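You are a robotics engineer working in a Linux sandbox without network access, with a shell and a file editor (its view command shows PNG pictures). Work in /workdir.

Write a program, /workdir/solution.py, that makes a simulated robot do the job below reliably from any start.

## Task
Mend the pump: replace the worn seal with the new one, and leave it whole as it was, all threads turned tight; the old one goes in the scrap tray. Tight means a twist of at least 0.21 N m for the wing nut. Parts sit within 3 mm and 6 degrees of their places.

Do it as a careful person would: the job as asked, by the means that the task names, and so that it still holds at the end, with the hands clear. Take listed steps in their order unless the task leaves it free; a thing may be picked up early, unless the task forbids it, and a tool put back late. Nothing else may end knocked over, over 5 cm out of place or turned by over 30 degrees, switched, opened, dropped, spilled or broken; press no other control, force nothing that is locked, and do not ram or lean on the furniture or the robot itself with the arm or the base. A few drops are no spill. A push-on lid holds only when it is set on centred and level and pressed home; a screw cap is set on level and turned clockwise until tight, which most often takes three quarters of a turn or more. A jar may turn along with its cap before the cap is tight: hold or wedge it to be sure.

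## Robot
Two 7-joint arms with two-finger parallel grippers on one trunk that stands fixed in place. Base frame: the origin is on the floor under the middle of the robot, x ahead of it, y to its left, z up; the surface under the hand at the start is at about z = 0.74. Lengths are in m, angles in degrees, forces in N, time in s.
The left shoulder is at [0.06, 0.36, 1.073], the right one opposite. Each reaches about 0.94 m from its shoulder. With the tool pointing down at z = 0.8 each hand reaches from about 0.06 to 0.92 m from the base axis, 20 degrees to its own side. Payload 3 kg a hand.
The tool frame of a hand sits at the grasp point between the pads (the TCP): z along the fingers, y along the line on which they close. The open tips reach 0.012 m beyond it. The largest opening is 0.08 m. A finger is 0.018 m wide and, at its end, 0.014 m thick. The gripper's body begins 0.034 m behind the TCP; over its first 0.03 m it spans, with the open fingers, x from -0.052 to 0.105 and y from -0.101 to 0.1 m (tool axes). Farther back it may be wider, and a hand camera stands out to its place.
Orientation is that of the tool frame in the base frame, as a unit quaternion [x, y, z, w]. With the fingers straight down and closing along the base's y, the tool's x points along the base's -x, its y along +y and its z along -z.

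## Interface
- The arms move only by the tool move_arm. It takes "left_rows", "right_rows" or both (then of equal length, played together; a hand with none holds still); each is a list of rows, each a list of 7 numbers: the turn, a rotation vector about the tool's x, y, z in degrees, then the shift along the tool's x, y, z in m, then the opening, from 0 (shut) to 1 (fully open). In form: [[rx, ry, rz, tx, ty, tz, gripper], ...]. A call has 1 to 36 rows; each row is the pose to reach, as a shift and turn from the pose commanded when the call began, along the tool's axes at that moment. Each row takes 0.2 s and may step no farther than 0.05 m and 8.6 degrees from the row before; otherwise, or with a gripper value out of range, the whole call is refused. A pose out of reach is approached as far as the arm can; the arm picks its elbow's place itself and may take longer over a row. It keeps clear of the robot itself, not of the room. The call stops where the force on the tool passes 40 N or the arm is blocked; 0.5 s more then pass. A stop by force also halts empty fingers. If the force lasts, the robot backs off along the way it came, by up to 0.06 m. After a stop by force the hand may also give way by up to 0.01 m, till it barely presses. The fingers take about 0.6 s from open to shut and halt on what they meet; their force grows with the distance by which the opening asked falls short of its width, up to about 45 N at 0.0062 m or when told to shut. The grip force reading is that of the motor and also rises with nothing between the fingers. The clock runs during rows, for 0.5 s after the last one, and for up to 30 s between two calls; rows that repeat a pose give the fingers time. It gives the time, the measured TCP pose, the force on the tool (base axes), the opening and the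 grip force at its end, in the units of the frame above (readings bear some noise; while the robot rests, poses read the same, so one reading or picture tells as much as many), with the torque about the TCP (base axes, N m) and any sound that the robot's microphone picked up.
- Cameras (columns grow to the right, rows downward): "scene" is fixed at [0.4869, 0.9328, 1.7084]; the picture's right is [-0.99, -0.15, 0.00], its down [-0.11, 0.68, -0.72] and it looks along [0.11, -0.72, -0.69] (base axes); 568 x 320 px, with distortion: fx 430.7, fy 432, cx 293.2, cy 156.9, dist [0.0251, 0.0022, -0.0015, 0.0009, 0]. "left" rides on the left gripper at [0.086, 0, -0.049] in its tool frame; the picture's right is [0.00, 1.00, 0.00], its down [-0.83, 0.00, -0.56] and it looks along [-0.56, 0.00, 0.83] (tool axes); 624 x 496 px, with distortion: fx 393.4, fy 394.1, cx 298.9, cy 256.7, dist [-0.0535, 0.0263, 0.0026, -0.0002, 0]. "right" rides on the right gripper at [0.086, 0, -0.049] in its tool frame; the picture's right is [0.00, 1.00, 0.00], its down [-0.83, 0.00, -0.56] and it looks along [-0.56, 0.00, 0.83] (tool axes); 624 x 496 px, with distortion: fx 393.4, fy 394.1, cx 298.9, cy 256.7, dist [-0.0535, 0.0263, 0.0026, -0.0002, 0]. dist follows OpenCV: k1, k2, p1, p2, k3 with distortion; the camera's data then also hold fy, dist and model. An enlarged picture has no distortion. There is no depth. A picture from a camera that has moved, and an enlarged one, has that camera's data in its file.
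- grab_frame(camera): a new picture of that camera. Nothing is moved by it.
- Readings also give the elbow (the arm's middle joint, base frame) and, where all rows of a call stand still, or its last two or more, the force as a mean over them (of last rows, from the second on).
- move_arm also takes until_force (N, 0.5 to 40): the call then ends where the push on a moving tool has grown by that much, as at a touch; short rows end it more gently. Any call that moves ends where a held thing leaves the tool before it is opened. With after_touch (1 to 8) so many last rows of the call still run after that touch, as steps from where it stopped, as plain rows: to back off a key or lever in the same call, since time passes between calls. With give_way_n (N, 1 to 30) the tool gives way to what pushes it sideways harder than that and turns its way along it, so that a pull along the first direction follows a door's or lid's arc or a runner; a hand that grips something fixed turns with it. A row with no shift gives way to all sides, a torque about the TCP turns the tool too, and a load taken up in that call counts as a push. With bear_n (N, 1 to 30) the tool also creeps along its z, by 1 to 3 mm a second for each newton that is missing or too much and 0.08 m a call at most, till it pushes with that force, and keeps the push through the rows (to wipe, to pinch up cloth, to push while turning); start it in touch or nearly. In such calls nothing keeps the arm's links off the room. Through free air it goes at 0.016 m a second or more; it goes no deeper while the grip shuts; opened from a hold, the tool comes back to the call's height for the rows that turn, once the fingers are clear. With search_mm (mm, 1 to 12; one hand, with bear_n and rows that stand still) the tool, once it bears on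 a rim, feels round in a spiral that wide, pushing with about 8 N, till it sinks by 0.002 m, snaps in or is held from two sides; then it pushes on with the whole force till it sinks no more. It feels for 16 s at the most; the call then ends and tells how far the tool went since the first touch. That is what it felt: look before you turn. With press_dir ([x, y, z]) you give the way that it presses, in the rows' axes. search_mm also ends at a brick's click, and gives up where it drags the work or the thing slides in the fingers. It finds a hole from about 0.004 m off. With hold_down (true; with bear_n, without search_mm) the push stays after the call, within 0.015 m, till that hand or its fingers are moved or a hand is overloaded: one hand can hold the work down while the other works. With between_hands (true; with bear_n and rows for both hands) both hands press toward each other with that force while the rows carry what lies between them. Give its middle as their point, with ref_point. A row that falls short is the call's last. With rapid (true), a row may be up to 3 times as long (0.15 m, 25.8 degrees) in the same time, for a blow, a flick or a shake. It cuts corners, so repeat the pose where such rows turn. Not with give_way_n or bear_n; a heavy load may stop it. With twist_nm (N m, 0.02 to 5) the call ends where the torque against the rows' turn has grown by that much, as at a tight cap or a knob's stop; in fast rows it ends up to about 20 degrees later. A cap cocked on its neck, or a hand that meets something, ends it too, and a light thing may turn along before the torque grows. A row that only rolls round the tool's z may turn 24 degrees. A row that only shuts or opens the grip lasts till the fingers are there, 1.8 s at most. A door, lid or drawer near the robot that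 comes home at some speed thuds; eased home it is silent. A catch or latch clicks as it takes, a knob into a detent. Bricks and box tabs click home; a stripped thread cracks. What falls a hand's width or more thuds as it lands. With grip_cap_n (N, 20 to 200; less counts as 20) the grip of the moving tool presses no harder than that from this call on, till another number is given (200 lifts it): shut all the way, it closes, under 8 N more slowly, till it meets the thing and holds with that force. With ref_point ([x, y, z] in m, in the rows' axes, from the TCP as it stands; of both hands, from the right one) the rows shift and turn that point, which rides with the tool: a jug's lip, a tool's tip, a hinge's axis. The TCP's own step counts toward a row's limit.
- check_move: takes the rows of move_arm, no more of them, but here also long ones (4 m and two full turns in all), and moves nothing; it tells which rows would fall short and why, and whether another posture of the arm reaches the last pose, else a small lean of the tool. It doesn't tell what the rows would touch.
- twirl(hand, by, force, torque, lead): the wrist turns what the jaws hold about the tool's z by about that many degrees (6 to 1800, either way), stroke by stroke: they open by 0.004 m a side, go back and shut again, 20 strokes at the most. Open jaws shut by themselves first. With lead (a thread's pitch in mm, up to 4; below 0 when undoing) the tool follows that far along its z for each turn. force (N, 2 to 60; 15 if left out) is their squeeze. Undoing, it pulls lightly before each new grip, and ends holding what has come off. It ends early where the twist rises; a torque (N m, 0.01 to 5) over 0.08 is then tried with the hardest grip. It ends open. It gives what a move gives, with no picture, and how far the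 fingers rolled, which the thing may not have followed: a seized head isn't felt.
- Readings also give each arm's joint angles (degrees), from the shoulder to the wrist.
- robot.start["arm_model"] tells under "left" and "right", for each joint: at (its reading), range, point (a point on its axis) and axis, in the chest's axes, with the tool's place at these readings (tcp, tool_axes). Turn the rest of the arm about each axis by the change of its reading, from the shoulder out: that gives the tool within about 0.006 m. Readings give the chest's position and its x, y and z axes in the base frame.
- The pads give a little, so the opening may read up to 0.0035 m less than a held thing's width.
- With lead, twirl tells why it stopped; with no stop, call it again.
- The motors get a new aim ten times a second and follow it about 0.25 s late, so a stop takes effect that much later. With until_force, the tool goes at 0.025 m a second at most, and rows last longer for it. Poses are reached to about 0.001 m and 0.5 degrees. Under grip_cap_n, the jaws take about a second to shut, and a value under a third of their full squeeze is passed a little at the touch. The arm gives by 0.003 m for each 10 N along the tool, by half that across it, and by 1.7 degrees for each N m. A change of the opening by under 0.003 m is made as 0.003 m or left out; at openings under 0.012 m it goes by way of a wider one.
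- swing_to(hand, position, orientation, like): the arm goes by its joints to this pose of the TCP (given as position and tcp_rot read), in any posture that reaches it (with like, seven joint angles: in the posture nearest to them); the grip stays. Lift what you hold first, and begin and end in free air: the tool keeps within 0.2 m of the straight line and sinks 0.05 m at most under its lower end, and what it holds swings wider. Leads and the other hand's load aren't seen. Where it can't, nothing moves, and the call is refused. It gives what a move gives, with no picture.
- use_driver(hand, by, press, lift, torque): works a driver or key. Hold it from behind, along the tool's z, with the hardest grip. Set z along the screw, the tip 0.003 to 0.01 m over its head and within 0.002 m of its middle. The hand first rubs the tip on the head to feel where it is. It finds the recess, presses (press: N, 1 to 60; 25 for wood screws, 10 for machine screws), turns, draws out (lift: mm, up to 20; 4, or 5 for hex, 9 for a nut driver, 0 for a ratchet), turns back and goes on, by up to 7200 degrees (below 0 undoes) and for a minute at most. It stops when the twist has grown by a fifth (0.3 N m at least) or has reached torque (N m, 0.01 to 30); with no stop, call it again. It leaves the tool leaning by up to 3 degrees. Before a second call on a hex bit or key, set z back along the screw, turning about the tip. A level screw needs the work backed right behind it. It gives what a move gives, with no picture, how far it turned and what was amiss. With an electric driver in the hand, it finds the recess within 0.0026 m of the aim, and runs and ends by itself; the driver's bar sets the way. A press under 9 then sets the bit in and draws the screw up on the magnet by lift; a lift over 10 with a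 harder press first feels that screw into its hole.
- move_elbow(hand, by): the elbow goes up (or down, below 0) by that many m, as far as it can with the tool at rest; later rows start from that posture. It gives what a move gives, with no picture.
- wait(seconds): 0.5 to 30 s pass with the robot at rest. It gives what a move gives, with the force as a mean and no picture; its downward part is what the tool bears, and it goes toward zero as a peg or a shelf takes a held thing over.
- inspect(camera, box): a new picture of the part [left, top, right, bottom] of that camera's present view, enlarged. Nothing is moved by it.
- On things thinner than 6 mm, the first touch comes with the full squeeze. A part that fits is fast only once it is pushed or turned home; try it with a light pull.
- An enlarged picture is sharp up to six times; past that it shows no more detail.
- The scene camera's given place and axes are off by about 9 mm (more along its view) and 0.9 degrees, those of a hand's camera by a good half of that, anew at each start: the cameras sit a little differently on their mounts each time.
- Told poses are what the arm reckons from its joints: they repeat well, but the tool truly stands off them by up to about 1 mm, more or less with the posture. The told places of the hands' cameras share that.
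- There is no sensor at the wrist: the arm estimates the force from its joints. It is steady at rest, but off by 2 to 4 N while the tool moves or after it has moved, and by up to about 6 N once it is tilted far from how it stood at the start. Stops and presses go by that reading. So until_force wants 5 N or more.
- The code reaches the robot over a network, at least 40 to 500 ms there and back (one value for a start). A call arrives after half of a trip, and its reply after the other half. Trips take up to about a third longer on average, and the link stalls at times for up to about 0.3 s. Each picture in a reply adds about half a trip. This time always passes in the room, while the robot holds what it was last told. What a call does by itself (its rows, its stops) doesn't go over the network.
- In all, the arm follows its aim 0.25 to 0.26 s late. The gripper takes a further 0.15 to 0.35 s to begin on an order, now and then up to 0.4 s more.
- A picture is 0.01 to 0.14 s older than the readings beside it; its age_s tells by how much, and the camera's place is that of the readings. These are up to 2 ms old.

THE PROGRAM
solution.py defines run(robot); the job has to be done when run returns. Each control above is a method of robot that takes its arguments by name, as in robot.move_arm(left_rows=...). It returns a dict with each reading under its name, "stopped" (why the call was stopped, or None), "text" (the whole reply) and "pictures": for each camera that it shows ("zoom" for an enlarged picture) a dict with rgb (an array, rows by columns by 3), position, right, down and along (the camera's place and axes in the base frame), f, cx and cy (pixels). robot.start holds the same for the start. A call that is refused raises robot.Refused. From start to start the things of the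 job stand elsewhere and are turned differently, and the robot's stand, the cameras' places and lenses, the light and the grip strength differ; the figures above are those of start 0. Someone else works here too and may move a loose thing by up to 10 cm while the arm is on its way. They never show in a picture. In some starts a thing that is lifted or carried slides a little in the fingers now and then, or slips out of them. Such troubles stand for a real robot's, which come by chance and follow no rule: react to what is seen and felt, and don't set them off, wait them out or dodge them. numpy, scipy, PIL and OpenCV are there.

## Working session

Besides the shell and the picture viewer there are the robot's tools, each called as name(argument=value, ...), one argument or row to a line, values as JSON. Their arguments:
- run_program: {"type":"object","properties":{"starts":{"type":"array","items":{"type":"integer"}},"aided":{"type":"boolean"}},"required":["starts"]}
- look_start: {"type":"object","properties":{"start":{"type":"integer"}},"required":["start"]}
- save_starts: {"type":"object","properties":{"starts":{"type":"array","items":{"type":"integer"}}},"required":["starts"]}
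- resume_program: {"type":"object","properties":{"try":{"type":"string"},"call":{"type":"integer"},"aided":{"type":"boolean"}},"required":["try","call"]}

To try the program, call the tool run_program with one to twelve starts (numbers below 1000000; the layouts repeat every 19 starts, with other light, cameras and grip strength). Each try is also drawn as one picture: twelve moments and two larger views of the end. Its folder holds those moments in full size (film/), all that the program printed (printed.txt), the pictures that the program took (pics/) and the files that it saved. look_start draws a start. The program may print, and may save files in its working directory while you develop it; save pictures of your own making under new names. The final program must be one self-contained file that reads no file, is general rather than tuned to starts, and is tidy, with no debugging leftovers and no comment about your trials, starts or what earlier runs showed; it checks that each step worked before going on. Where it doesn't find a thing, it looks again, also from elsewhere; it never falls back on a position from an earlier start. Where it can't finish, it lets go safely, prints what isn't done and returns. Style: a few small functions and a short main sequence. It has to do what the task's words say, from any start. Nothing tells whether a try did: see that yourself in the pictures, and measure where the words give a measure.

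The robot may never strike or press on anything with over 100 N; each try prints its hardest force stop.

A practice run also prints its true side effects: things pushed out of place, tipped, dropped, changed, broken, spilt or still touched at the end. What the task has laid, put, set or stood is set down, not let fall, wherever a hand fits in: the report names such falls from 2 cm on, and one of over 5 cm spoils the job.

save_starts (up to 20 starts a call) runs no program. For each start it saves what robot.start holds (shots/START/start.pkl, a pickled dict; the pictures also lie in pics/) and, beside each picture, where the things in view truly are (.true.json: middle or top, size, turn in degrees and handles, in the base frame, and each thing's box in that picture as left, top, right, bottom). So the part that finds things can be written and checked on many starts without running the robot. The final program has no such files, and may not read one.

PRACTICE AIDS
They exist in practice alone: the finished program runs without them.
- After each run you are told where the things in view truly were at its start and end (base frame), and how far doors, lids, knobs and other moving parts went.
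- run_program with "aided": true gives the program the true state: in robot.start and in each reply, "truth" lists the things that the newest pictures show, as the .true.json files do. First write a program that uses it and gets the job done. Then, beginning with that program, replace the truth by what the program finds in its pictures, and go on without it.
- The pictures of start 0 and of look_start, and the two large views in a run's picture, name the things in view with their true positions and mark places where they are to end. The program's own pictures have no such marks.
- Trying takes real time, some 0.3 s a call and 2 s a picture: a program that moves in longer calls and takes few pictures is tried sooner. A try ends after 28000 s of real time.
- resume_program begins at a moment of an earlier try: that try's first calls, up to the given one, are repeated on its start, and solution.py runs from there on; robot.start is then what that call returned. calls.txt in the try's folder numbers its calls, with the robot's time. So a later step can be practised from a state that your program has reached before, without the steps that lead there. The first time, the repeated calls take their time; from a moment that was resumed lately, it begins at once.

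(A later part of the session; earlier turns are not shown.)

run_program(
  starts=[530,531,532,533,534,535,536,537,538,539,540,541],
  aided=true,
)

```text
start 530: the program ran to its end; ended at 1040 s after 419 calls; force stops 0; side effects: none; picture: runs/065_start530/film.png
truly, at the start (base frame, m): new seal middle [0.801, -0.073, 0.747], turned -151.0 degrees; three eared casing middle [0.776, 0.11, 0.823], turned -90.0 degrees; wing nut middle [0.826, 0.11, 0.826], turned -90.0 degrees; wing nut middle [0.753, 0.156, 0.826], turned -90.0 degrees; wing nut middle [0.753, 0.064, 0.826], turned -90.0 degrees; scrap top [0.69, -0.092, 0.744], turned -100.0 degrees; scrap tray middle [0.69, -0.092, 0.751], turned -100.0 degrees
truly, at the end (base frame, m): new seal middle [0.775, 0.11, 0.796], turned -37.0 degrees; three eared casing middle [0.776, 0.11, 0.823], turned -90.0 degrees; wing nut middle [0.826, 0.11, 0.826], turned -35.0 degrees; wing nut middle [0.753, 0.156, 0.826], turned 31.0 degrees; wing nut middle [0.753, 0.064, 0.826], turned 35.0 degrees; worn seal middle [0.691, -0.091, 0.751], turned -85.0 degrees; scrap top [0.69, -0.092, 0.744], turned -100.0 degrees
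314 The wing nut 3 is tight, at a twist of 0.84 N m.
364 The wing nut 2 is tight, at a twist of 0.65 N m.
417 The wing nut 1 is tight, at a twist of 0.73 N m.
417 The pump is mended and the worn seal is in the tray.

start 531: the program ran to its end; ended at 1036 s after 423 calls; force stops 1, the hardest at 40 N; side effects: none; picture: runs/065_start531/film.png
truly, at the start (base frame, m): new seal middle [0.712, 0.161, 0.747], turned -147.0 degrees; three eared casing middle [0.626, 0.11, 0.823], turned -90.0 degrees; wing nut middle [0.676, 0.11, 0.826], turned -90.0 degrees; wing nut middle [0.603, 0.156, 0.826], turned -90.0 degrees; wing nut middle [0.603, 0.064, 0.826], turned -90.0 degrees; scrap top [0.6, -0.091, 0.744], turned 92.0 degrees; scrap tray middle [0.6, -0.091, 0.751], turned 92.0 degrees
truly, at the end (base frame, m): new seal middle [0.625, 0.109, 0.796], turned -169.0 degrees; three eared casing middle [0.627, 0.11, 0.823], turned -90.0 degrees; wing nut middle [0.676, 0.11, 0.826], turned -39.0 degrees; wing nut middle [0.603, 0.156, 0.826], turned 37.0 degrees; wing nut middle [0.603, 0.064, 0.826], turned 28.0 degrees; worn seal middle [0.602, -0.093, 0.751], turned -88.0 degrees; scrap top [0.6, -0.091, 0.744], turned 92.0 degrees
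173 found impeller [485. -91. 749.] tilt 0 in 16 calls TRUE [0.485, -0.09, 0.749] yaw -96.0 tilt 0
318 The wing nut 3 is tight, at a twist of 0.60 N m.
370 The wing nut 2 is tight, at a twist of 0.68 N m.
421 The wing nut 1 is tight, at a twist of 0.67 N m.
421 The pump is mended and the worn seal is in the tray.

start 532: the program ran to its end; ended at 998 s after 401 calls; force stops 0; side effects: none; picture: runs/065_start532/film.png
truly, at the start (base frame, m): new seal middle [0.571, -0.064, 0.747], turned 117.0 degrees; three eared casing middle [0.676, 0.16, 0.823], turned -90.0 degrees; impeller retainer middle [0.675, 0.16, 0.828], turned -90.0 degrees; wing nut middle [0.726, 0.16, 0.826], turned -90.0 degrees; wing nut middle [0.653, 0.206, 0.826], turned -90.0 degrees; wing nut middle [0.653, 0.114, 0.826], turned -90.0 degrees; scrap top [0.723, 0.007, 0.744], turned -88.0 degrees; scrap tray middle [0.723, 0.007, 0.751], turned -88.0 degrees; leaflet middle [0.931, 0.111, 0.873], turned -102.0 degrees
truly, at the end (base frame, m): new seal middle [0.675, 0.16, 0.796], turned 112.0 degrees; three eared casing middle [0.676, 0.16, 0.823], turned -89.0 degrees; impeller retainer middle [0.675, 0.16, 0.828], turned -92.0 degrees; wing nut middle [0.726, 0.16, 0.826], turned -40.0 degrees; wing nut middle [0.653, 0.206, 0.826], turned 40.0 degrees; wing nut middle [0.653, 0.114, 0.826], turned 20.0 degrees; worn seal middle [0.725, 0.009, 0.751], turned -103.0 degrees; scrap top [0.723, 0.007, 0.744], turned -88.0 degrees
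296 The wing nut 3 is tight, at a twist of 0.97 N m.
348 The wing nut 2 is tight, at a twist of 0.92 N m.
399 The wing nut 1 is tight, at a twist of 0.77 N m.
399 The pump is mended and the worn seal is in the tray.

start 533: the program ran to its end; ended at 1105 s after 423 calls; force stops 0; side effects: none; picture: runs/065_start533/film.png
truly, at the start (base frame, m): new seal middle [0.744, 0.272, 0.747], turned 35.0 degrees; three eared casing middle [0.776, 0.16, 0.823], turned -90.0 degrees; wing nut middle [0.826, 0.16, 0.826], turned -90.0 degrees; wing nut middle [0.753, 0.206, 0.826], turned -90.0 degrees; wing nut middle [0.753, 0.114, 0.826], turned -90.0 degrees; scrap top [0.673, 0.028, 0.744], turned -44.0 degrees; scrap tray middle [0.673, 0.028, 0.751], turned -44.0 degrees
truly, at the end (base frame, m): new seal middle [0.775, 0.16, 0.796], turned -45.0 degrees; three eared casing middle [0.776, 0.16, 0.823], turned -89.0 degrees; wing nut middle [0.826, 0.16, 0.826], turned -39.0 degrees; wing nut middle [0.753, 0.206, 0.826], turned 42.0 degrees; wing nut middle [0.753, 0.114, 0.826], turned 37.0 degrees; worn seal middle [0.673, 0.029, 0.751], turned -67.0 degrees; scrap top [0.673, 0.028, 0.744], turned -44.0 degrees
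292 The wing nut 3 is tight, at a twist of 0.73 N m.
342 The wing nut 2 is tight, at a twist of 0.79 N m.
421 The wing nut 1 is tight, at a twist of 0.78 N m.
421 The pump is mended and the worn seal is in the tray.

start 534: the program ran to its end; ended at 1102 s after 423 calls; force stops 0; side effects: none; picture: runs/065_start534/film.png
truly, at the start (base frame, m): new seal middle [0.735, 0.166, 0.747], turned -3.0 degrees; three eared casing middle [0.626, 0.21, 0.823], turned -90.0 degrees; wing nut middle [0.676, 0.21, 0.826], turned -90.0 degrees; wing nut middle [0.603, 0.256, 0.826], turned -90.0 degrees; wing nut middle [0.603, 0.164, 0.826], turned -90.0 degrees; scrap top [0.685, -0.04, 0.744], turned -90.0 degrees; scrap tray middle [0.685, -0.04, 0.751], turned -90.0 degrees
truly, at the end (base frame, m): new seal middle [0.625, 0.21, 0.796], turned -41.0 degrees; three eared casing middle [0.626, 0.209, 0.823], turned -90.0 degrees; wing nut middle [0.676, 0.21, 0.826], turned -30.0 degrees; wing nut middle [0.603, 0.256, 0.826], turned 32.0 degrees; wing nut middle [0.603, 0.164, 0.826], turned 28.0 degrees; worn seal middle [0.687, -0.039, 0.751], turned -89.0 degrees; scrap top [0.685, -0.04, 0.744], turned -90.0 degrees
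205 Trying again: the retainer is not where it was
216 found retainer [367. 299. 746.] tilt 0 in 11 calls TRUE [0.367, 0.298, 0.747] yaw -78.0 tilt 0
316 The wing nut 3 is tight, at a twist of 0.60 N m.
368 The wing nut 2 is tight, at a twist of 0.61 N m.
421 The wing nut 1 is tight, at a twist of 0.56 N m.
421 The pump is mended and the worn seal is in the tray.

start 535: the program ran to its end; ended at 1048 s after 417 calls; force stops 0; side effects: none; picture: runs/065_start535/film.png
truly, at the start (base frame, m): new seal middle [0.814, 0.094, 0.747], turned 124.0 degrees; three eared casing middle [0.676, 0.11, 0.823], turned -90.0 degrees; wing nut middle [0.726, 0.11, 0.826], turned -90.0 degrees; wing nut middle [0.653, 0.156, 0.826], turned -90.0 degrees; wing nut middle [0.653, 0.064, 0.826], turned -90.0 degrees; scrap top [0.57, -0.021, 0.744], turned -33.0 degrees; scrap tray middle [0.57, -0.021, 0.751], turned -33.0 degrees
truly, at the end (base frame, m): new seal middle [0.675, 0.11, 0.796], turned 150.0 degrees; three eared casing middle [0.676, 0.11, 0.823], turned -90.0 degrees; wing nut middle [0.726, 0.11, 0.826], turned -45.0 degrees; wing nut middle [0.653, 0.156, 0.826], turned 44.0 degrees; wing nut middle [0.653, 0.064, 0.826], turned -12.0 degrees; worn seal middle [0.57, -0.021, 0.751], turned -89.0 degrees; scrap top [0.57, -0.021, 0.744], turned -33.0 degrees
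308 The wing nut 3 is tight, at a twist of 0.83 N m.
362 The wing nut 2 is tight, at a twist of 0.70 N m.
415 The wing nut 1 is tight, at a twist of 0.67 N m.
415 The pump is mended and the worn seal is in the tray.

start 536: the program ran to its end; ended at 1079 s after 387 calls; force stops 0; side effects: none; picture: runs/065_start536/film.png
truly, at the start (base frame, m): new seal middle [0.691, -0.028, 0.747], turned 32.0 degrees; three eared casing middle [0.676, 0.16, 0.823], turned -90.0 degrees; impeller retainer middle [0.675, 0.16, 0.828], turned -90.0 degrees; wing nut middle [0.726, 0.16, 0.826], turned -90.0 degrees; wing nut middle [0.653, 0.206, 0.826], turned -90.0 degrees; wing nut middle [0.653, 0.114, 0.826], turned -90.0 degrees; scrap top [0.548, 0.119, 0.744], turned 92.0 degrees; scrap tray middle [0.548, 0.119, 0.751], turned 92.0 degrees
truly, at the end (base frame, m): new seal middle [0.675, 0.16, 0.796], turned 27.0 degrees; three eared casing middle [0.675, 0.161, 0.823], turned -90.0 degrees; impeller retainer middle [0.675, 0.16, 0.828], turned -95.0 degrees; wing nut middle [0.726, 0.16, 0.826], turned -27.0 degrees; wing nut middle [0.653, 0.206, 0.826], turned 53.0 degrees; wing nut middle [0.653, 0.114, 0.826], turned 25.0 degrees; worn seal middle [0.547, 0.119, 0.751], turned -88.0 degrees; scrap top [0.548, 0.119, 0.744], turned 92.0 degrees
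286 The wing nut 3 is tight, at a twist of 0.64 N m.
335 The wing nut 2 is tight, at a twist of 0.71 N m.
385 The wing nut 1 is tight, at a twist of 0.61 N m.
385 The pump is mended and the worn seal is in the tray.

start 537: the program ran to its end; ended at 985 s after 397 calls; force stops 0; side effects: none; picture: runs/065_start537/film.png
truly, at the start (base frame, m): new seal middle [0.511, 0.159, 0.747], turned 53.0 degrees; three eared casing middle [0.626, 0.21, 0.823], turned -90.0 degrees; wing nut middle [0.676, 0.21, 0.826], turned -90.0 degrees; wing nut middle [0.603, 0.256, 0.826], turned -90.0 degrees; wing nut middle [0.603, 0.164, 0.826], turned -90.0 degrees; scrap top [0.62, -0.009, 0.744], turned 46.0 degrees; scrap tray middle [0.62, -0.009, 0.751], turned 46.0 degrees
truly, at the end (base frame, m): new seal middle [0.625, 0.21, 0.796], turned 45.0 degrees; three eared casing middle [0.626, 0.21, 0.823], turned -89.0 degrees; wing nut middle [0.676, 0.21, 0.826], turned -35.0 degrees; wing nut middle [0.603, 0.256, 0.826], turned 42.0 degrees; wing nut middle [0.603, 0.164, 0.826], turned 26.0 degrees; worn seal middle [0.622, -0.007, 0.751], turned -105.0 degrees; scrap top [0.62, -0.009, 0.744], turned 46.0 degrees
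293 The wing nut 3 is tight, at a twist of 0.63 N m.
346 The wing nut 2 is tight, at a twist of 0.74 N m.
395 The wing nut 1 is tight, at a twist of 0.75 N m.
395 The pump is mended and the worn seal is in the tray.

start 538: the program ran to its end; ended at 1032 s after 393 calls; force stops 0; side effects: none; picture: runs/065_start538/film.png
truly, at the start (base frame, m): new seal middle [0.67, 0.148, 0.747], turned -25.0 degrees; three eared casing middle [0.626, 0.06, 0.823], turned -90.0 degrees; impeller retainer middle [0.625, 0.06, 0.828], turned -90.0 degrees; wing nut middle [0.676, 0.06, 0.826], turned -90.0 degrees; wing nut middle [0.603, 0.106, 0.826], turned -90.0 degrees; wing nut middle [0.603, 0.014, 0.826], turned -90.0 degrees; scrap top [0.602, -0.1, 0.744], turned -124.0 degrees; scrap tray middle [0.602, -0.1, 0.751], turned -124.0 degrees; leaflet middle [0.876, -0.073, 0.873], turned -80.0 degrees
truly, at the end (base frame, m): new seal middle [0.625, 0.06, 0.796], turned 60.0 degrees; three eared casing middle [0.627, 0.06, 0.823], turned -90.0 degrees; impeller retainer middle [0.625, 0.06, 0.828], turned -94.0 degrees; wing nut middle [0.676, 0.06, 0.826], turned -35.0 degrees; wing nut middle [0.603, 0.106, 0.826], turned 41.0 degrees; wing nut middle [0.603, 0.014, 0.826], turned 22.0 degrees; worn seal middle [0.6, -0.099, 0.751], turned -115.0 degrees; scrap top [0.602, -0.1, 0.744], turned -124.0 degrees
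287 The wing nut 3 is tight, at a twist of 0.67 N m.
337 The wing nut 2 is tight, at a twist of 0.58 N m.
391 The wing nut 1 is tight, at a twist of 0.61 N m.
391 The pump is mended and the worn seal is in the tray.

start 539: the program ran to its end; ended at 1097 s after 427 calls; force stops 0; side effects: none; picture: runs/065_start539/film.png
truly, at the start (base frame, m): new seal middle [0.772, 0.233, 0.747], turned 15.0 degrees; three eared casing middle [0.726, 0.11, 0.823], turned -90.0 degrees; wing nut middle [0.776, 0.11, 0.826], turned -90.0 degrees; wing nut middle [0.703, 0.156, 0.826], turned -90.0 degrees; wing nut middle [0.703, 0.064, 0.826], turned -90.0 degrees; scrap top [0.785, -0.14, 0.744], turned -90.0 degrees; scrap tray middle [0.785, -0.14, 0.751], turned -90.0 degrees
truly, at the end (base frame, m): new seal middle [0.725, 0.11, 0.796], turned 75.0 degrees; three eared casing middle [0.726, 0.11, 0.823], turned -89.0 degrees; wing nut middle [0.776, 0.11, 0.826], turned -30.0 degrees; wing nut middle [0.703, 0.156, 0.826], turned 47.0 degrees; wing nut middle [0.703, 0.064, 0.826], turned 19.0 degrees; worn seal middle [0.786, -0.14, 0.751], turned -108.0 degrees; scrap top [0.785, -0.14, 0.744], turned -90.0 degrees
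167 Trying again: the worn seal is not where it was
181 found worn seal [494. 202. 747.] tilt 0 in 14 calls TRUE [0.494, 0.202, 0.747] yaw -115.0 tilt 0
321 The wing nut 3 is tight, at a twist of 0.70 N m.
375 The wing nut 2 is tight, at a twist of 0.83 N m.
425 The wing nut 1 is tight, at a twist of 0.77 N m.
425 The pump is mended and the worn seal is in the tray.

start 540: the program ran to its end; ended at 1083 s after 405 calls; force stops 0; side effects: none; picture: runs/065_start540/film.png
truly, at the start (base frame, m): new seal middle [0.677, -0.128, 0.747], turned 56.0 degrees; three eared casing middle [0.726, 0.01, 0.823], turned -90.0 degrees; wing nut middle [0.776, 0.01, 0.826], turned -90.0 degrees; wing nut middle [0.703, 0.056, 0.826], turned -90.0 degrees; wing nut middle [0.703, -0.036, 0.826], turned -90.0 degrees; scrap top [0.785, -0.24, 0.744], turned -90.0 degrees
truly, at the end (base frame, m): new seal middle [0.725, 0.01, 0.796], turned 19.0 degrees; three eared casing middle [0.726, 0.009, 0.823], turned -90.0 degrees; wing nut middle [0.776, 0.01, 0.826], turned -28.0 degrees; wing nut middle [0.703, 0.056, 0.826], turned 36.0 degrees; wing nut middle [0.703, -0.036, 0.826], turned 30.0 degrees; worn seal middle [0.785, -0.241, 0.751], turned -83.0 degrees; scrap top [0.785, -0.24, 0.744], turned -90.0 degrees
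301 The wing nut 3 is tight, at a twist of 0.63 N m.
352 The wing nut 2 is tight, at a twist of 0.70 N m.
403 The wing nut 1 is tight, at a twist of 0.74 N m.
403 The pump is mended and the worn seal is in the tray.

start 541: the program ran to its end; ended at 996 s after 390 calls; force stops 0; side effects: none; picture: runs/065_start541/film.png
truly, at the start (base frame, m): new seal middle [0.667, 0.271, 0.747], turned -58.0 degrees; three eared casing middle [0.626, 0.11, 0.823], turned -90.0 degrees; impeller retainer middle [0.625, 0.11, 0.828], turned -90.0 degrees; wing nut middle [0.676, 0.11, 0.826], turned -90.0 degrees; wing nut middle [0.603, 0.156, 0.826], turned -90.0 degrees; wing nut middle [0.603, 0.064, 0.826], turned -90.0 degrees; scrap top [0.613, -0.048, 0.744], turned 125.0 degrees; scrap tray middle [0.613, -0.048, 0.751], turned 125.0 degrees; leaflet middle [0.888, -0.016, 0.873], turned -93.0 degrees
truly, at the end (base frame, m): new seal middle [0.625, 0.11, 0.796], turned -63.0 degrees; three eared casing middle [0.626, 0.109, 0.823], turned -90.0 degrees; impeller retainer middle [0.625, 0.11, 0.828], turned -94.0 degrees; wing nut middle [0.676, 0.11, 0.826], turned -30.0 degrees; wing nut middle [0.603, 0.156, 0.826], turned 48.0 degrees; wing nut middle [0.603, 0.064, 0.826], turned 35.0 degrees; worn seal middle [0.614, -0.047, 0.751], turned -88.0 degrees; scrap top [0.613, -0.048, 0.744], turned 125.0 degrees
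288 The wing nut 3 is tight, at a twist of 0.68 N m.
339 The wing nut 2 is tight, at a twist of 0.66 N m.
388 The wing nut 1 is tight, at a twist of 0.59 N m.
388 The pump is mended and the worn seal is in the tray.
```

```bash
cd /workdir/dev; cat build.sh; ./build.sh; wc -l ../solution.py; awk 'length>120' ../solution.py; grep -n "truth\|open(\|INJECT\|REPLAY" ../solution.py; python -m pyflakes ../solution.py
```

```text
#!/bin/bash
cd /workdir/dev; cat p1_vision.py p2_arm.py p3_bench.py p4_job.py "$@" > ../solution.py; python3 -m pyflakes ../solution.py 2>/dev/null; python3 -c "exec(open('/workdir/solution.py').read()); make_things()"; wc -l ../solution.py
1340 ../solution.py
1340 ../solution.py
python3.13: No module named pyflakes
```

```bash
cd /workdir; sed -n 1,470p solution.py
```

```text
"""Replace the worn seal of a small pump.

Every thing on the bench is a set of convex solids. Their edges are fitted to the pictures of the
hand cameras, and the same solids tell where a hand has room. The hand cameras are calibrated on
the pump. Shapes are given in mm, everything else in m and degrees.
"""
from contextlib import suppress
from dataclasses import dataclass, replace
from itertools import islice, product

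import cv2
import numpy as np
from scipy.optimize import least_squares, minimize
from scipy.spatial import ConvexHull
from scipy.spatial.transform import Rotation

HOVER = 0.05    # from this far back a hand looks at what it is about to take
PITCH = 0.001   # of the studs' thread
THREAD = 0.0065  # how far a wing nut rises before it is free
TIGHT = 0.55    # the rise of the wrist's twist at which a nut is tight, with room for the error of that reading
SEEN = 0.42     # the agreement of outline and picture from which a thing counts as seen


class Trouble(Exception):
    """A step did not work."""


class Lost(Trouble):
    """A thing cannot be found."""


# Geometry

def frame(place=(0, 0, 0), turn=(0, 0, 0)):
    """A 4x4 pose from a place and a rotation vector."""
    pose = np.eye(4)
    pose[:3, :3] = Rotation.from_rotvec(turn, degrees=True).as_matrix()
    pose[:3, 3] = place
    return pose


def upright(x=0.0, y=0.0, z=0.0, yaw=0.0):
    return frame((x, y, z), (0, 0, yaw))


def carry(pose, points):
    return np.asarray(points) @ pose[:3, :3].T + pose[:3, 3]


def between(a, b):
    """Pose b in the frame of pose a."""
    return np.linalg.inv(a) @ b


def nudged(pose, shift=(0, 0, 0), turn=(0, 0, 0)):
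    """A pose shifted, and turned on the spot, along the axes of the base."""
    return frame(pose[:3, 3] + shift, turn) @ frame(-pose[:3, 3]) @ pose


def turn_of(pose):
    return Rotation.from_matrix(pose[:3, :3]).as_rotvec(degrees=True)


def yaw_of(pose):
    return np.degrees(np.arctan2(pose[1, 0], pose[0, 0]))


def tilt_of(pose):
    return np.degrees(np.arccos(np.clip(pose[2, 2], -1, 1)))


def grid(span, step):
    """Level shifts that cover a square."""
    ticks = np.arange(-round(span / step), round(span / step) + 1) * step
    return np.stack(np.meshgrid(ticks, ticks, 0.0), axis=-1).reshape(-1, 3)


def ring(radius, z, x=0.0, y=0.0, sides=32):
    angle = np.arange(sides) * 2 * np.pi / sides
    return np.c_[x + radius * np.cos(angle), y + radius * np.sin(angle), np.full(sides, z)]


def oblong(x, y, radius, z):
    """The rim of a rectangle with round corners."""
    rim = carry(upright(yaw=9), ring(radius, z, sides=20))
    return rim + np.sign(rim) * (x - radius, y - radius, 0)


def lathe(*profile, **where):
    return np.vstack([ring(radius, z, **where) for radius, z in profile])


def box(xs, ys, zs):
    return np.array(list(product(xs, ys, zs)), float)


class Shape:
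    """Convex solids and the rims of holes in them, with points along their edges. Ragged solids have none."""

    def __init__(self, solids, rims=(), spacing=1.0, ragged=()):
        hulls = [ConvexHull(np.asarray(solid) / 1000) for solid in (*solids, *ragged)]
        self.faces = [np.unique(hull.equations.round(7), axis=0) for hull in hulls]
        self.tops = {hull.max_bound[2] for hull in hulls}
        self.corners = np.vstack([hull.points for hull in hulls])
        self.middle = (self.corners.min(axis=0) + self.corners.max(axis=0)) / 2
        self.radius = np.linalg.norm(self.corners - self.middle, axis=1).max()
        edges = [edge for hull in hulls[:len(solids)] for edge in self.hull_edges(hull)]
        for rim in rims:
            edges += [(a, b, (0, 0, 1), (0, 0, -1), True) for a, b in zip(rim / 1000, np.roll(rim, 1, 0) / 1000)]
        rows = []
        for a, b, left, right, sharp in edges:
            length = np.linalg.norm(b - a)
            count = max(1, round(length * 1000 / spacing))
            rows += [[*(a + (b - a) * (k + 0.5) / count), *(b - a) / length, *left, *right, sharp]
                     for k in range(count)]
        self.edges = np.array(rows)
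        self.skin = np.vstack([self.edges[::len(rows) // 400 + 1, :3], *(solid / 1000 for solid in ragged)])

    @staticmethod
    def hull_edges(hull):
        for i, neighbours in enumerate(hull.neighbors):
            for k, j in enumerate(neighbours):
                left, right = hull.equations[i, :3], hull.equations[j, :3]
                if i < j and left @ right < 0.9999:
                    a, b = hull.points[np.delete(hull.simplices[i], k)]
                    yield a, b, left, right, left @ right < 0.85

    def distance(self, points):
        """How far points lie outside the solids, at least."""
        return np.min([(points @ faces[:, :3].T + faces[:, 3]).max(axis=-1) for faces in self.faces], axis=0)

    def passage(self, points, ways, margin):
        """What share of their ways points go before they have left the solids behind for good."""
        share = np.zeros(len(points))
        for faces in self.faces:
            change = ways @ faces[:, :3].T + 1e-12
            cross = (margin - points @ faces[:, :3].T - faces[:, 3]) / change
            enter, leave = np.where(change < 0, cross, 0).max(axis=1), np.where(change > 0, cross, 1).min(axis=1)
            share = np.maximum(share, leave * (enter < leave))
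        return share

    def hides(self, points, eye):
        return self.passage(points, eye - points, -0.0001) > 0

    def outline(self, eye):
        """The edge points that show from a place, and the directions of their edges."""
        points, along, left, right, sharp = np.split(self.edges, [3, 6, 9, 12], axis=1)
        left, right = ((eye - points) * left).sum(axis=1) > 0, ((eye - points) * right).sum(axis=1) > 0
        shown = (left != right) | (left & (sharp[:, 0] > 0))
        shown[shown] = ~self.hides(points[shown], eye)
        return points[shown], along[shown]


# The things

STUDS = [(51 * np.cos(angle), 51 * np.sin(angle)) for angle in np.radians([115, -115, 0])]
JIG = ([box((-71.5, 71.5), (-71.5, 71.5), (0, 5.5)), lathe((54, 5.5), (54, 14)), lathe((37.6, 41), (37.6, 52)),
        lathe((4.5, 49), (4.5, 81), sides=12), lathe((3.5, 81), (3.5, 91), sides=12)]
       + [lathe((8.6, 42), (8.6, 52), x=x, y=y, sides=20) for x, y in STUDS]
       + [lathe((2.8, 52), (2.8, 88), x=x, y=y, sides=10) for x, y in STUDS])
CASING = ([lathe((37.8, 0), (37.8, 24.5), (36.3, 26)), lathe((17, 26), (17, 56)), lathe((18.5, 56), (18.5, 62)),
           lathe((10.7, -30), (10.7, -57.7), sides=20)[:, ::-1] + (0, 0, 12)]
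          + [lathe((8.3, 0), (8.3, 26.3), x=x, y=y, sides=20) for x, y in STUDS])
WING = np.array([(x, y, z) for y in (-1.4, 1.4) for x, z in
                 [(5.2, 1.5), (9, 1.5), (14.5, 8.5), (14.5, 14.7), (13, 17), (9, 17), (7, 14.7), (5.2, 8.5)]])
VANES = [carry(upright(yaw=turn), [(23, 0, 0), (29, 0, 0), (29, 0, 6), (23, 0, 6)]) for turn in range(0, 360, 10)]
WALLS = [np.vstack([box((-46, 46), (36, 39), (0,)), box((-46, 46), (41, 44), (19.8,))]),
         np.vstack([box((47, 50), (-35, 35), (0,)), box((52, 54.8), (-35, 35), (19.8,))])]

WHOLE_PUMP = Shape(JIG + [solid + (0, 0, 52) for solid in CASING]
                   + [lathe((6.6, 78), (6.6, 87), x=x, y=y, sides=16) for x, y in STUDS], [ring(11.8, 114)], 2.5)
BARE_PUMP = Shape(JIG, [ring(12, 52)], 2.5, [lathe((30, 14), (30, 41), sides=16)])
COVER = Shape(CASING, [ring(11.8, 62)] + [ring(3.5, 26.3, x, y, 12) for x, y in STUDS], 2)
NUT = Shape([lathe((6.6, 0), (6.6, 9), sides=24), WING, WING * (-1, 1, 1)],
            [ring(3.3, z, sides=24) for z in (0, 9)], 0.6)
RETAINER = Shape([lathe((9, 0), (9, 11.9), (7.6, 13))], [ring(4.9, 0), ring(9, 8.7)])
IMPELLER = Shape([lathe((22, 3), (22, 6)), lathe((9.5, 6), (9.5, 17.5))],
                 [*VANES, ring(22, 0), ring(5, 0), ring(5, 18)], ragged=[lathe((29, 0), (29, 5.9))])
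HEXAGON = Shape([], [ring(5.35, z, sides=6) for z in (0, 18)], 0.3,
                [lathe((9.5, 0), (9.5, 17.5)), lathe((29, 0), (29, 5.3))])
SEAL = Shape([lathe((11, 0), (12, 1), (12, 5)), lathe((12, 10.6), (12, 14))], [ring(6.2, 0), ring(5.3, 14)],
             ragged=[lathe((11.3, 5), (11.3, 10.6))])
TRAY = Shape([], [oblong(55, 44.2, 11, 20), oblong(50.3, 39.5, 6, 0)], 3,
             [*WALLS, *(wall * (-1, -1, 1) for wall in WALLS), box((-47, 47), (-36, 36), (0, 4))])
LEAFLET = Shape([np.vstack([box((0, 193), (-210, 210), (0,)), box((141,), (-210, 210), (265,))])], spacing=8)

# Weights of log red, green and blue, and a constant, by which a colour is told from the bench's
BLUE, NOT_BLUE, RED, PALE = (-1, 0, 1, -0.45), (1, 0, -1, 0.45), (1, -1, 0, -0.45), (-1, 0, 1, -0.18)


@dataclass(eq=False)
class Thing:
    name: str
    shape: Shape
    symmetry: int = 0         # the least turn that leaves it as it was; 0 where it is round
    tint: tuple = ()          # its colour, where that matters
    patch: tuple = ()         # points of it that have this colour
    seat: np.ndarray = None   # its pose in the pump's frame
    grip: float = 0.0         # the height of the TCP over its foot when it is held
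    width: float = 0.0        # the finger gap then
    play: float = 0.011       # how much wider the fingers open around it
    falls: tuple = ()         # the tilt and roll of each way in which it may lie after a fall
    rights: float = 35        # let go at a smaller tilt than this, it tips onto its foot
    pose: np.ndarray = None

    @property
    def opening(self):
        return self.width + self.play

    @property
    def middle(self):
        return carry(self.pose, self.shape.middle)

    @property
    def bottom(self):
        return carry(self.pose, self.shape.corners)[:, 2].min()

    def distance(self, points):
        return self.shape.distance(carry(np.linalg.inv(self.pose), points))

    def hides(self, points, eye):
        inward = np.linalg.inv(self.pose)
        return self.shape.hides(carry(inward, points), carry(inward, eye))

    def encloses(self, other):
        """Whether another thing would have to be inside this one, and not just on a shaft or stud of it."""
        core = carry(other.pose, other.shape.middle + ring(0.0065, 0, sides=8))
        margin = 0.005 if self.shape is other.shape else 0.0012
        return self.shape.radius >= other.shape.radius and np.median(self.distance(core)) < margin

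    def attitudes(self, askew):
        """Its poses at the origin: as it was, and as it may rest on level ground or else lean on something."""
        slants, poses = product(range(15, 180, 15), range(0, self.symmetry or 1, 60)), [self.pose]
        for tilt, roll in slants if askew else ((0, 0), *self.falls):
            half = 180 if tilt % 180 else self.symmetry // 2
            poses += [upright(yaw=yaw_of(self.pose) + turn) @ frame(turn=(tilt, 0, 0)) @ upright(yaw=roll)
                      for turn in range(-half, half + 1, 10 + 5 * askew)]
        for pose in poses:
            x, y, _ = carry(pose, self.shape.middle * (0, 0, 1))
            yield nudged(pose, (-x, -y, -replace(self, pose=pose).bottom))


def make_things():
    seal = dict(patch=ring(9, 13, sides=6), seat=upright(z=0.049), grip=0.0165, width=0.0223, falls=[(90, 0)])
    things = [
        Thing('pump', BARE_PUMP, 360, BLUE, ring(28, 78, sides=8)),
        Thing('leaflet', LEAFLET, 120, PALE, box((70,), (-120, -40, 40, 120), (130,))),
        Thing('tray', TRAY, 180, RED, ring(25, 12, sides=6)),
        Thing('casing', COVER, 360, BLUE, ring(28, 26, sides=8), upright(z=0.052), 0.050, 0.0335),
        Thing('retainer', RETAINER, seat=upright(z=0.082), grip=0.0145, width=0.0167, falls=[(90, 0), (180, 0)]),
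        Thing('impeller', IMPELLER, 10, seat=upright(z=0.063), grip=0.0215, width=0.0182,
              falls=[(15, 0), (180, 0)], rights=78),
        Thing('worn seal', SEAL, tint=NOT_BLUE, **seal),
        Thing('new seal', SEAL, tint=BLUE, **seal)]
    things += [Thing(f'wing nut {n + 1}', NUT, 180, seat=upright(x / 1000, y / 1000, 0.078), grip=0.014, width=0.011,
                     play=0.0055, falls=[(90, 20), (90, -20), (120, 0), (180, 0)]) for n, (x, y) in enumerate(STUDS)]
    return {thing.name: thing for thing in things}


# Seeing

class View:
    """An enlarged picture, with the correction of its camera's place and the things that block it."""

    def __init__(self, picture, mount=np.eye(4), blockers=()):
        self.told = frame(picture['position'], Rotation.from_matrix(
            np.c_[picture['right'], picture['down'], picture['along']]).as_rotvec(degrees=True))
        self.mount, self.blockers = mount, [replace(thing) for thing in blockers]
        self.f, self.centre = picture['f'], np.array([picture['cx'], picture['cy']])
        self.log = np.log(np.asarray(picture['rgb'], np.float32) + 12)

    def eye(self, pose=np.eye(4)):
        return between(pose, self.told @ self.mount)[:3, 3]

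    def project(self, points, pose=np.eye(4)):
        seen = carry(between(self.told @ self.mount, pose), points)
        return self.centre + self.f * seen[..., :2] / np.maximum(seen[..., 2:], 0.01)

    def scale(self, shape, pose):
        """Pixels to a metre at a thing."""
        return self.f / max(0.03, carry(between(self.told @ self.mount, pose), shape.middle)[2])

    def shows(self, points, pose=np.eye(4)):
        pixels = self.project(points, pose)
        shown = np.all((pixels > 3) & (pixels < np.array(self.log.shape[1::-1]) - 4), axis=-1)
        for other in self.blockers:
            shown[shown] = ~other.hides(carry(pose, points[shown]), self.eye())
        return shown

    def tinted(self, thing, wood, shifts=np.zeros((1, 3))):
        """For each shift of a thing, whether the picture has its colour there."""
        colours = sample(self.log, self.project(carry(thing.pose, thing.patch / 1000) + shifts[:, None]))
        return np.median((colours - wood) @ thing.tint[:3], axis=1) + thing.tint[3] > 0

    def busy(self, points):
        """Whether the picture has edges of several directions at points, as wood grain has not."""
        corners = sum(cv2.cornerMinEigenVal(plane, 7) for plane in cv2.split(cv2.GaussianBlur(self.log, (0, 0), 1)))
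        return sample(cv2.dilate(corners, np.ones((9, 9)))[..., None], self.project(points))[..., 0] > 0.05 ** 2

    def outline(self, shape, pose):
        """A shape's edge points with their pixels and the normals of the edges there."""
        points, along = shape.outline(self.eye(pose))
        pixels = self.project(points, pose)
        step = self.project(points + 1e-4 * along, pose) - pixels
        return points, pixels, step[:, ::-1] * (1, -1) / (np.linalg.norm(step, axis=1, keepdims=True) + 1e-9)

    def directions(self, shape, pose, reach=0.0):
        """For each pixel the doubled angle of the edges within reach: a vector, short where there are none."""
        scale = self.scale(shape, pose)
        blur = max(1.0, 0.00015 * scale)
        dy, dx = (slope * blur for slope in np.gradient(cv2.GaussianBlur(self.log, (0, 0), blur), axis=(0, 1)))
        field = np.dstack([(dx * dx - dy * dy).sum(axis=2), (2 * dx * dy).sum(axis=2)])
        field /= (dx * dx + dy * dy).sum(axis=2, keepdims=True) + 0.003
        return np.pad(cv2.GaussianBlur(field, (0, 0), 0.1 + reach * scale / 2)[1:-1, 1:-1], ((1, 1), (1, 1), (0, 0)))

    def suits(self, field, points, normals):
        """How well directions run along an outline, or each of several. A straight edge or grain does not count."""
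        wanted = doubled(normals) - doubled(normals).sum(axis=0) / max(1, len(normals))
        return (sample(field, self.project(points)) * wanted).sum(axis=(-2, -1))

    def match(self, shape, pose, reach):
        """Pair a shape's edge points with edges of the picture within reach."""
        points, pixels, normals = self.outline(shape, pose)
        shown = self.shows(points, pose)
        points, pixels, normals = points[shown], pixels[shown], normals[shown]
        reach = max(2.0, reach * self.scale(shape, pose))
        blur, offsets = max(0.8, reach / 8), np.linspace(-reach, reach, 33)
        image = cv2.GaussianBlur(self.log, (0, 0), blur)
        ahead, behind = (sample(image, pixels[:, None] + (offsets[:, None] + shift) * normals[:, None])
                         for shift in (blur, -blur))
        contrast = np.linalg.norm(ahead - behind, axis=2)
        inner = contrast[:, 1:-1]
        strength = ((inner >= contrast[:, :-2]) & (inner > contrast[:, 2:])) * inner / (inner + 0.15)
        each, best = np.arange(len(points)), (strength * np.exp(-1.5 * (offsets[1:-1] / reach) ** 2)).argmax(axis=1)
        before, at, after = (contrast[each, best + k] for k in range(3))
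        fine = np.clip(0.5 * (before - after) / np.minimum(before - 2 * at + after, -1e-6), -1, 1)
        targets = pixels + (offsets[best + 1] + fine * reach / 16)[:, None] * normals
        return points, targets, normals, strength[each, best]

    def agreement(self, shape, pose):
        """How well the picture's edges run along those of a shape: 0 by chance, 1 at best."""
        points, pixels, normals = self.outline(shape, pose)
        shown = self.shows(points, pose)
        field = self.directions(shape, pose)
        return (sample(field, pixels[shown]) * doubled(normals[shown])).sum() / max(shown.sum(), 0.4 * len(shown), 1)


def sample(image, pixels):
    flat = np.asarray(pixels, np.float32).reshape(-1, 1, 2)
    parts = [cv2.remap(image, flat[k:k + 30000], None, cv2.INTER_LINEAR, borderMode=cv2.BORDER_REPLICATE)
             for k in range(0, len(flat), 30000)]
    return np.concatenate(parts or [image[:0, :1]]).reshape(*np.shape(pixels)[:-1], image.shape[2])


def doubled(normals):
    return np.c_[normals[:, 0] ** 2 - normals[:, 1] ** 2, 2 * normals[:, 0] * normals[:, 1]]


def agreement(views, thing):
    return np.mean([view.agreement(thing.shape, thing.pose) for view in views])


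def best_pose(view, shape, poses, shifts, step):
    """Of some poses, each moved by all shifts, the one whose outline suits a picture best, with its score."""
    field, tiles = view.directions(shape, poses[0], step), np.round(shifts / 0.1) @ (1, 1000, 0)
    best = (0.0, poses[0])
    for tile, pose in product(np.unique(tiles), poses):
        some = shifts[tiles == tile]
        points, _, normals = view.outline(shape, frame(some.mean(axis=0)) @ pose)
        stride = len(points) // max(70, 150000 // len(shifts)) + 1
        points, normals = points[::stride], normals[::stride]
        scores = view.suits(field, carry(pose, points) + some[:, None], normals) / len(points)
        if scores.max() > best[0]:
            best = (scores.max(), frame(some[scores.argmax()]) @ pose)
    return best


def search(view, thing, span, wood=None):
    """The best pose within span of where a thing is thought to be. With the bench's colour given, its own counts."""
    step = min(thing.shape.radius / 14, span / 8)
    shifts = grid(span, step)
    if wood is not None:
        shifts = shifts[view.tinted(thing, wood, shifts)]
        shifts = shifts[view.shows(thing.middle + shifts)]
    turns = np.arange(-thing.symmetry / 2, thing.symmetry / 2 + 1, 5)
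    return best_pose(view, thing.shape, [nudged(thing.pose, turn=(0, 0, turn)) for turn in turns], shifts, step)


def climb(views, shape, pose):
    """Shift and turn a pose freely, in ever finer steps, till it suits the pictures best. Gives its score too."""
    for step in shape.radius / np.array([14, 14, 28, 56]):
        sights = []
        for view in views:
            points, _, normals = view.outline(shape, pose)
            shown = view.shows(points, pose)
            field = view.directions(shape, pose, step) / max(shown.sum(), 0.4 * len(shown), 1)
            sights.append((view, field, points[shown], normals[shown]))

        def moved(steps):
            turn = np.degrees(steps[3:] * step / shape.radius)
            return pose @ frame(shape.middle + steps[:3] * step, turn) @ frame(-shape.middle)

        def cost(steps):
            return 0.0003 * steps @ steps - np.mean([view.suits(field, carry(moved(steps), points), normals)
                                                     for view, field, points, normals in sights])

        best = minimize(cost, np.zeros(6), method='Nelder-Mead',
                        options=dict(initial_simplex=np.eye(7, 6), xatol=0.1, fatol=0.002))
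        pose = moved(best.x)
    return -best.fun, pose


def adjust(views, shape, matches, pose, reach, free, calibrate):
    """Move a pose along its free axes, and the camera on its mount if asked, till matched edges meet."""
    mount, sizes = views[0].mount, [view.scale(shape, pose) * reach / 4 for view in views]

    def apply(steps):
        change = np.zeros(6)
        change[list(free)] = steps[:len(free)]
        for view in views if calibrate else ():
            view.mount = mount @ frame(steps[-6:-3] / 1000, steps[-3:])
        return nudged(pose, change[:3] / 1000, change[3:])

    def misfit(steps):
        moved = apply(steps)
        errors = np.concatenate([((view.project(points, moved) - targets) * normals).sum(axis=1) / size
                                 for view, size, (points, targets, normals, _) in zip(views, sizes, matches)])
        weights = np.concatenate([match[3] for match in matches])
        return np.r_[weights * np.sign(errors) * np.sqrt(np.log1p(errors ** 2)), 0.02 * steps]

    return apply(least_squares(misfit, np.zeros(len(free) + 6 * calibrate), max_nfev=15, diff_step=1e-4).x)


def fit(views, shape, pose, reach, free=(0, 1, 5), calibrate=False):
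    """Draw a pose onto the edges in the pictures, from a first reach down to a quarter of it."""
    for share in (1, 0.7, 0.5, 0.35, 0.25):
        matches = [view.match(shape, pose, reach * share) for view in views]
        pose = adjust(views, shape, matches, pose, reach * share, free, calibrate)
    return pose


def evidence(views, thing):
    """How strongly pictures speak for a pose, each allowed a little shift. Many edges count for more than few."""
    poses = [climb([view], thing.shape, thing.pose)[1] for view in views]
    return sum(view.agreement(thing.shape, pose) * np.sqrt(len(view.outline(thing.shape, pose)[0]))
               for view, pose in zip(views, poses))


def triangulate(views, thing, span, reach, free, calibrate=False):
    """Find a thing in each of several pictures, and fit one pose to them all."""
    starts = [search(view, replace(thing, symmetry=min(30, thing.symmetry)), span)[1] for view in views]
    matches = [view.match(thing.shape, start, reach) for view, start in zip(views, starts)]
    pose = adjust(views, thing.shape, matches, thing.pose, 5 * reach, free, calibrate)
    return fit(views, thing.shape, pose, reach, free, calibrate)


def refine(view, thing, pose, free):
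    """Fit a thing's place along some axes, and its turn where that shows. Gives the agreement and the pose."""
    free += (5,) if thing.symmetry or 40 < tilt_of(pose) < 140 else ()
    pose = fit([view], thing.shape, pose, thing.shape.radius / 12, free)
    return view.agreement(thing.shape, pose), pose


def spot(view, thing, span, wood=None):
    """How well a thing shows within span of where it is thought to be, and its pose there."""
    starts = (search(view, thing, span, wood)[1], thing.pose)
    return max((refine(view, thing, start, (0, 1)) for start in starts[:1 + (wood is None)]), key=lambda find: find[0])


# Moving. An aim is x, y, z of the TCP, the tool's lean about x and y, and its yaw.
```

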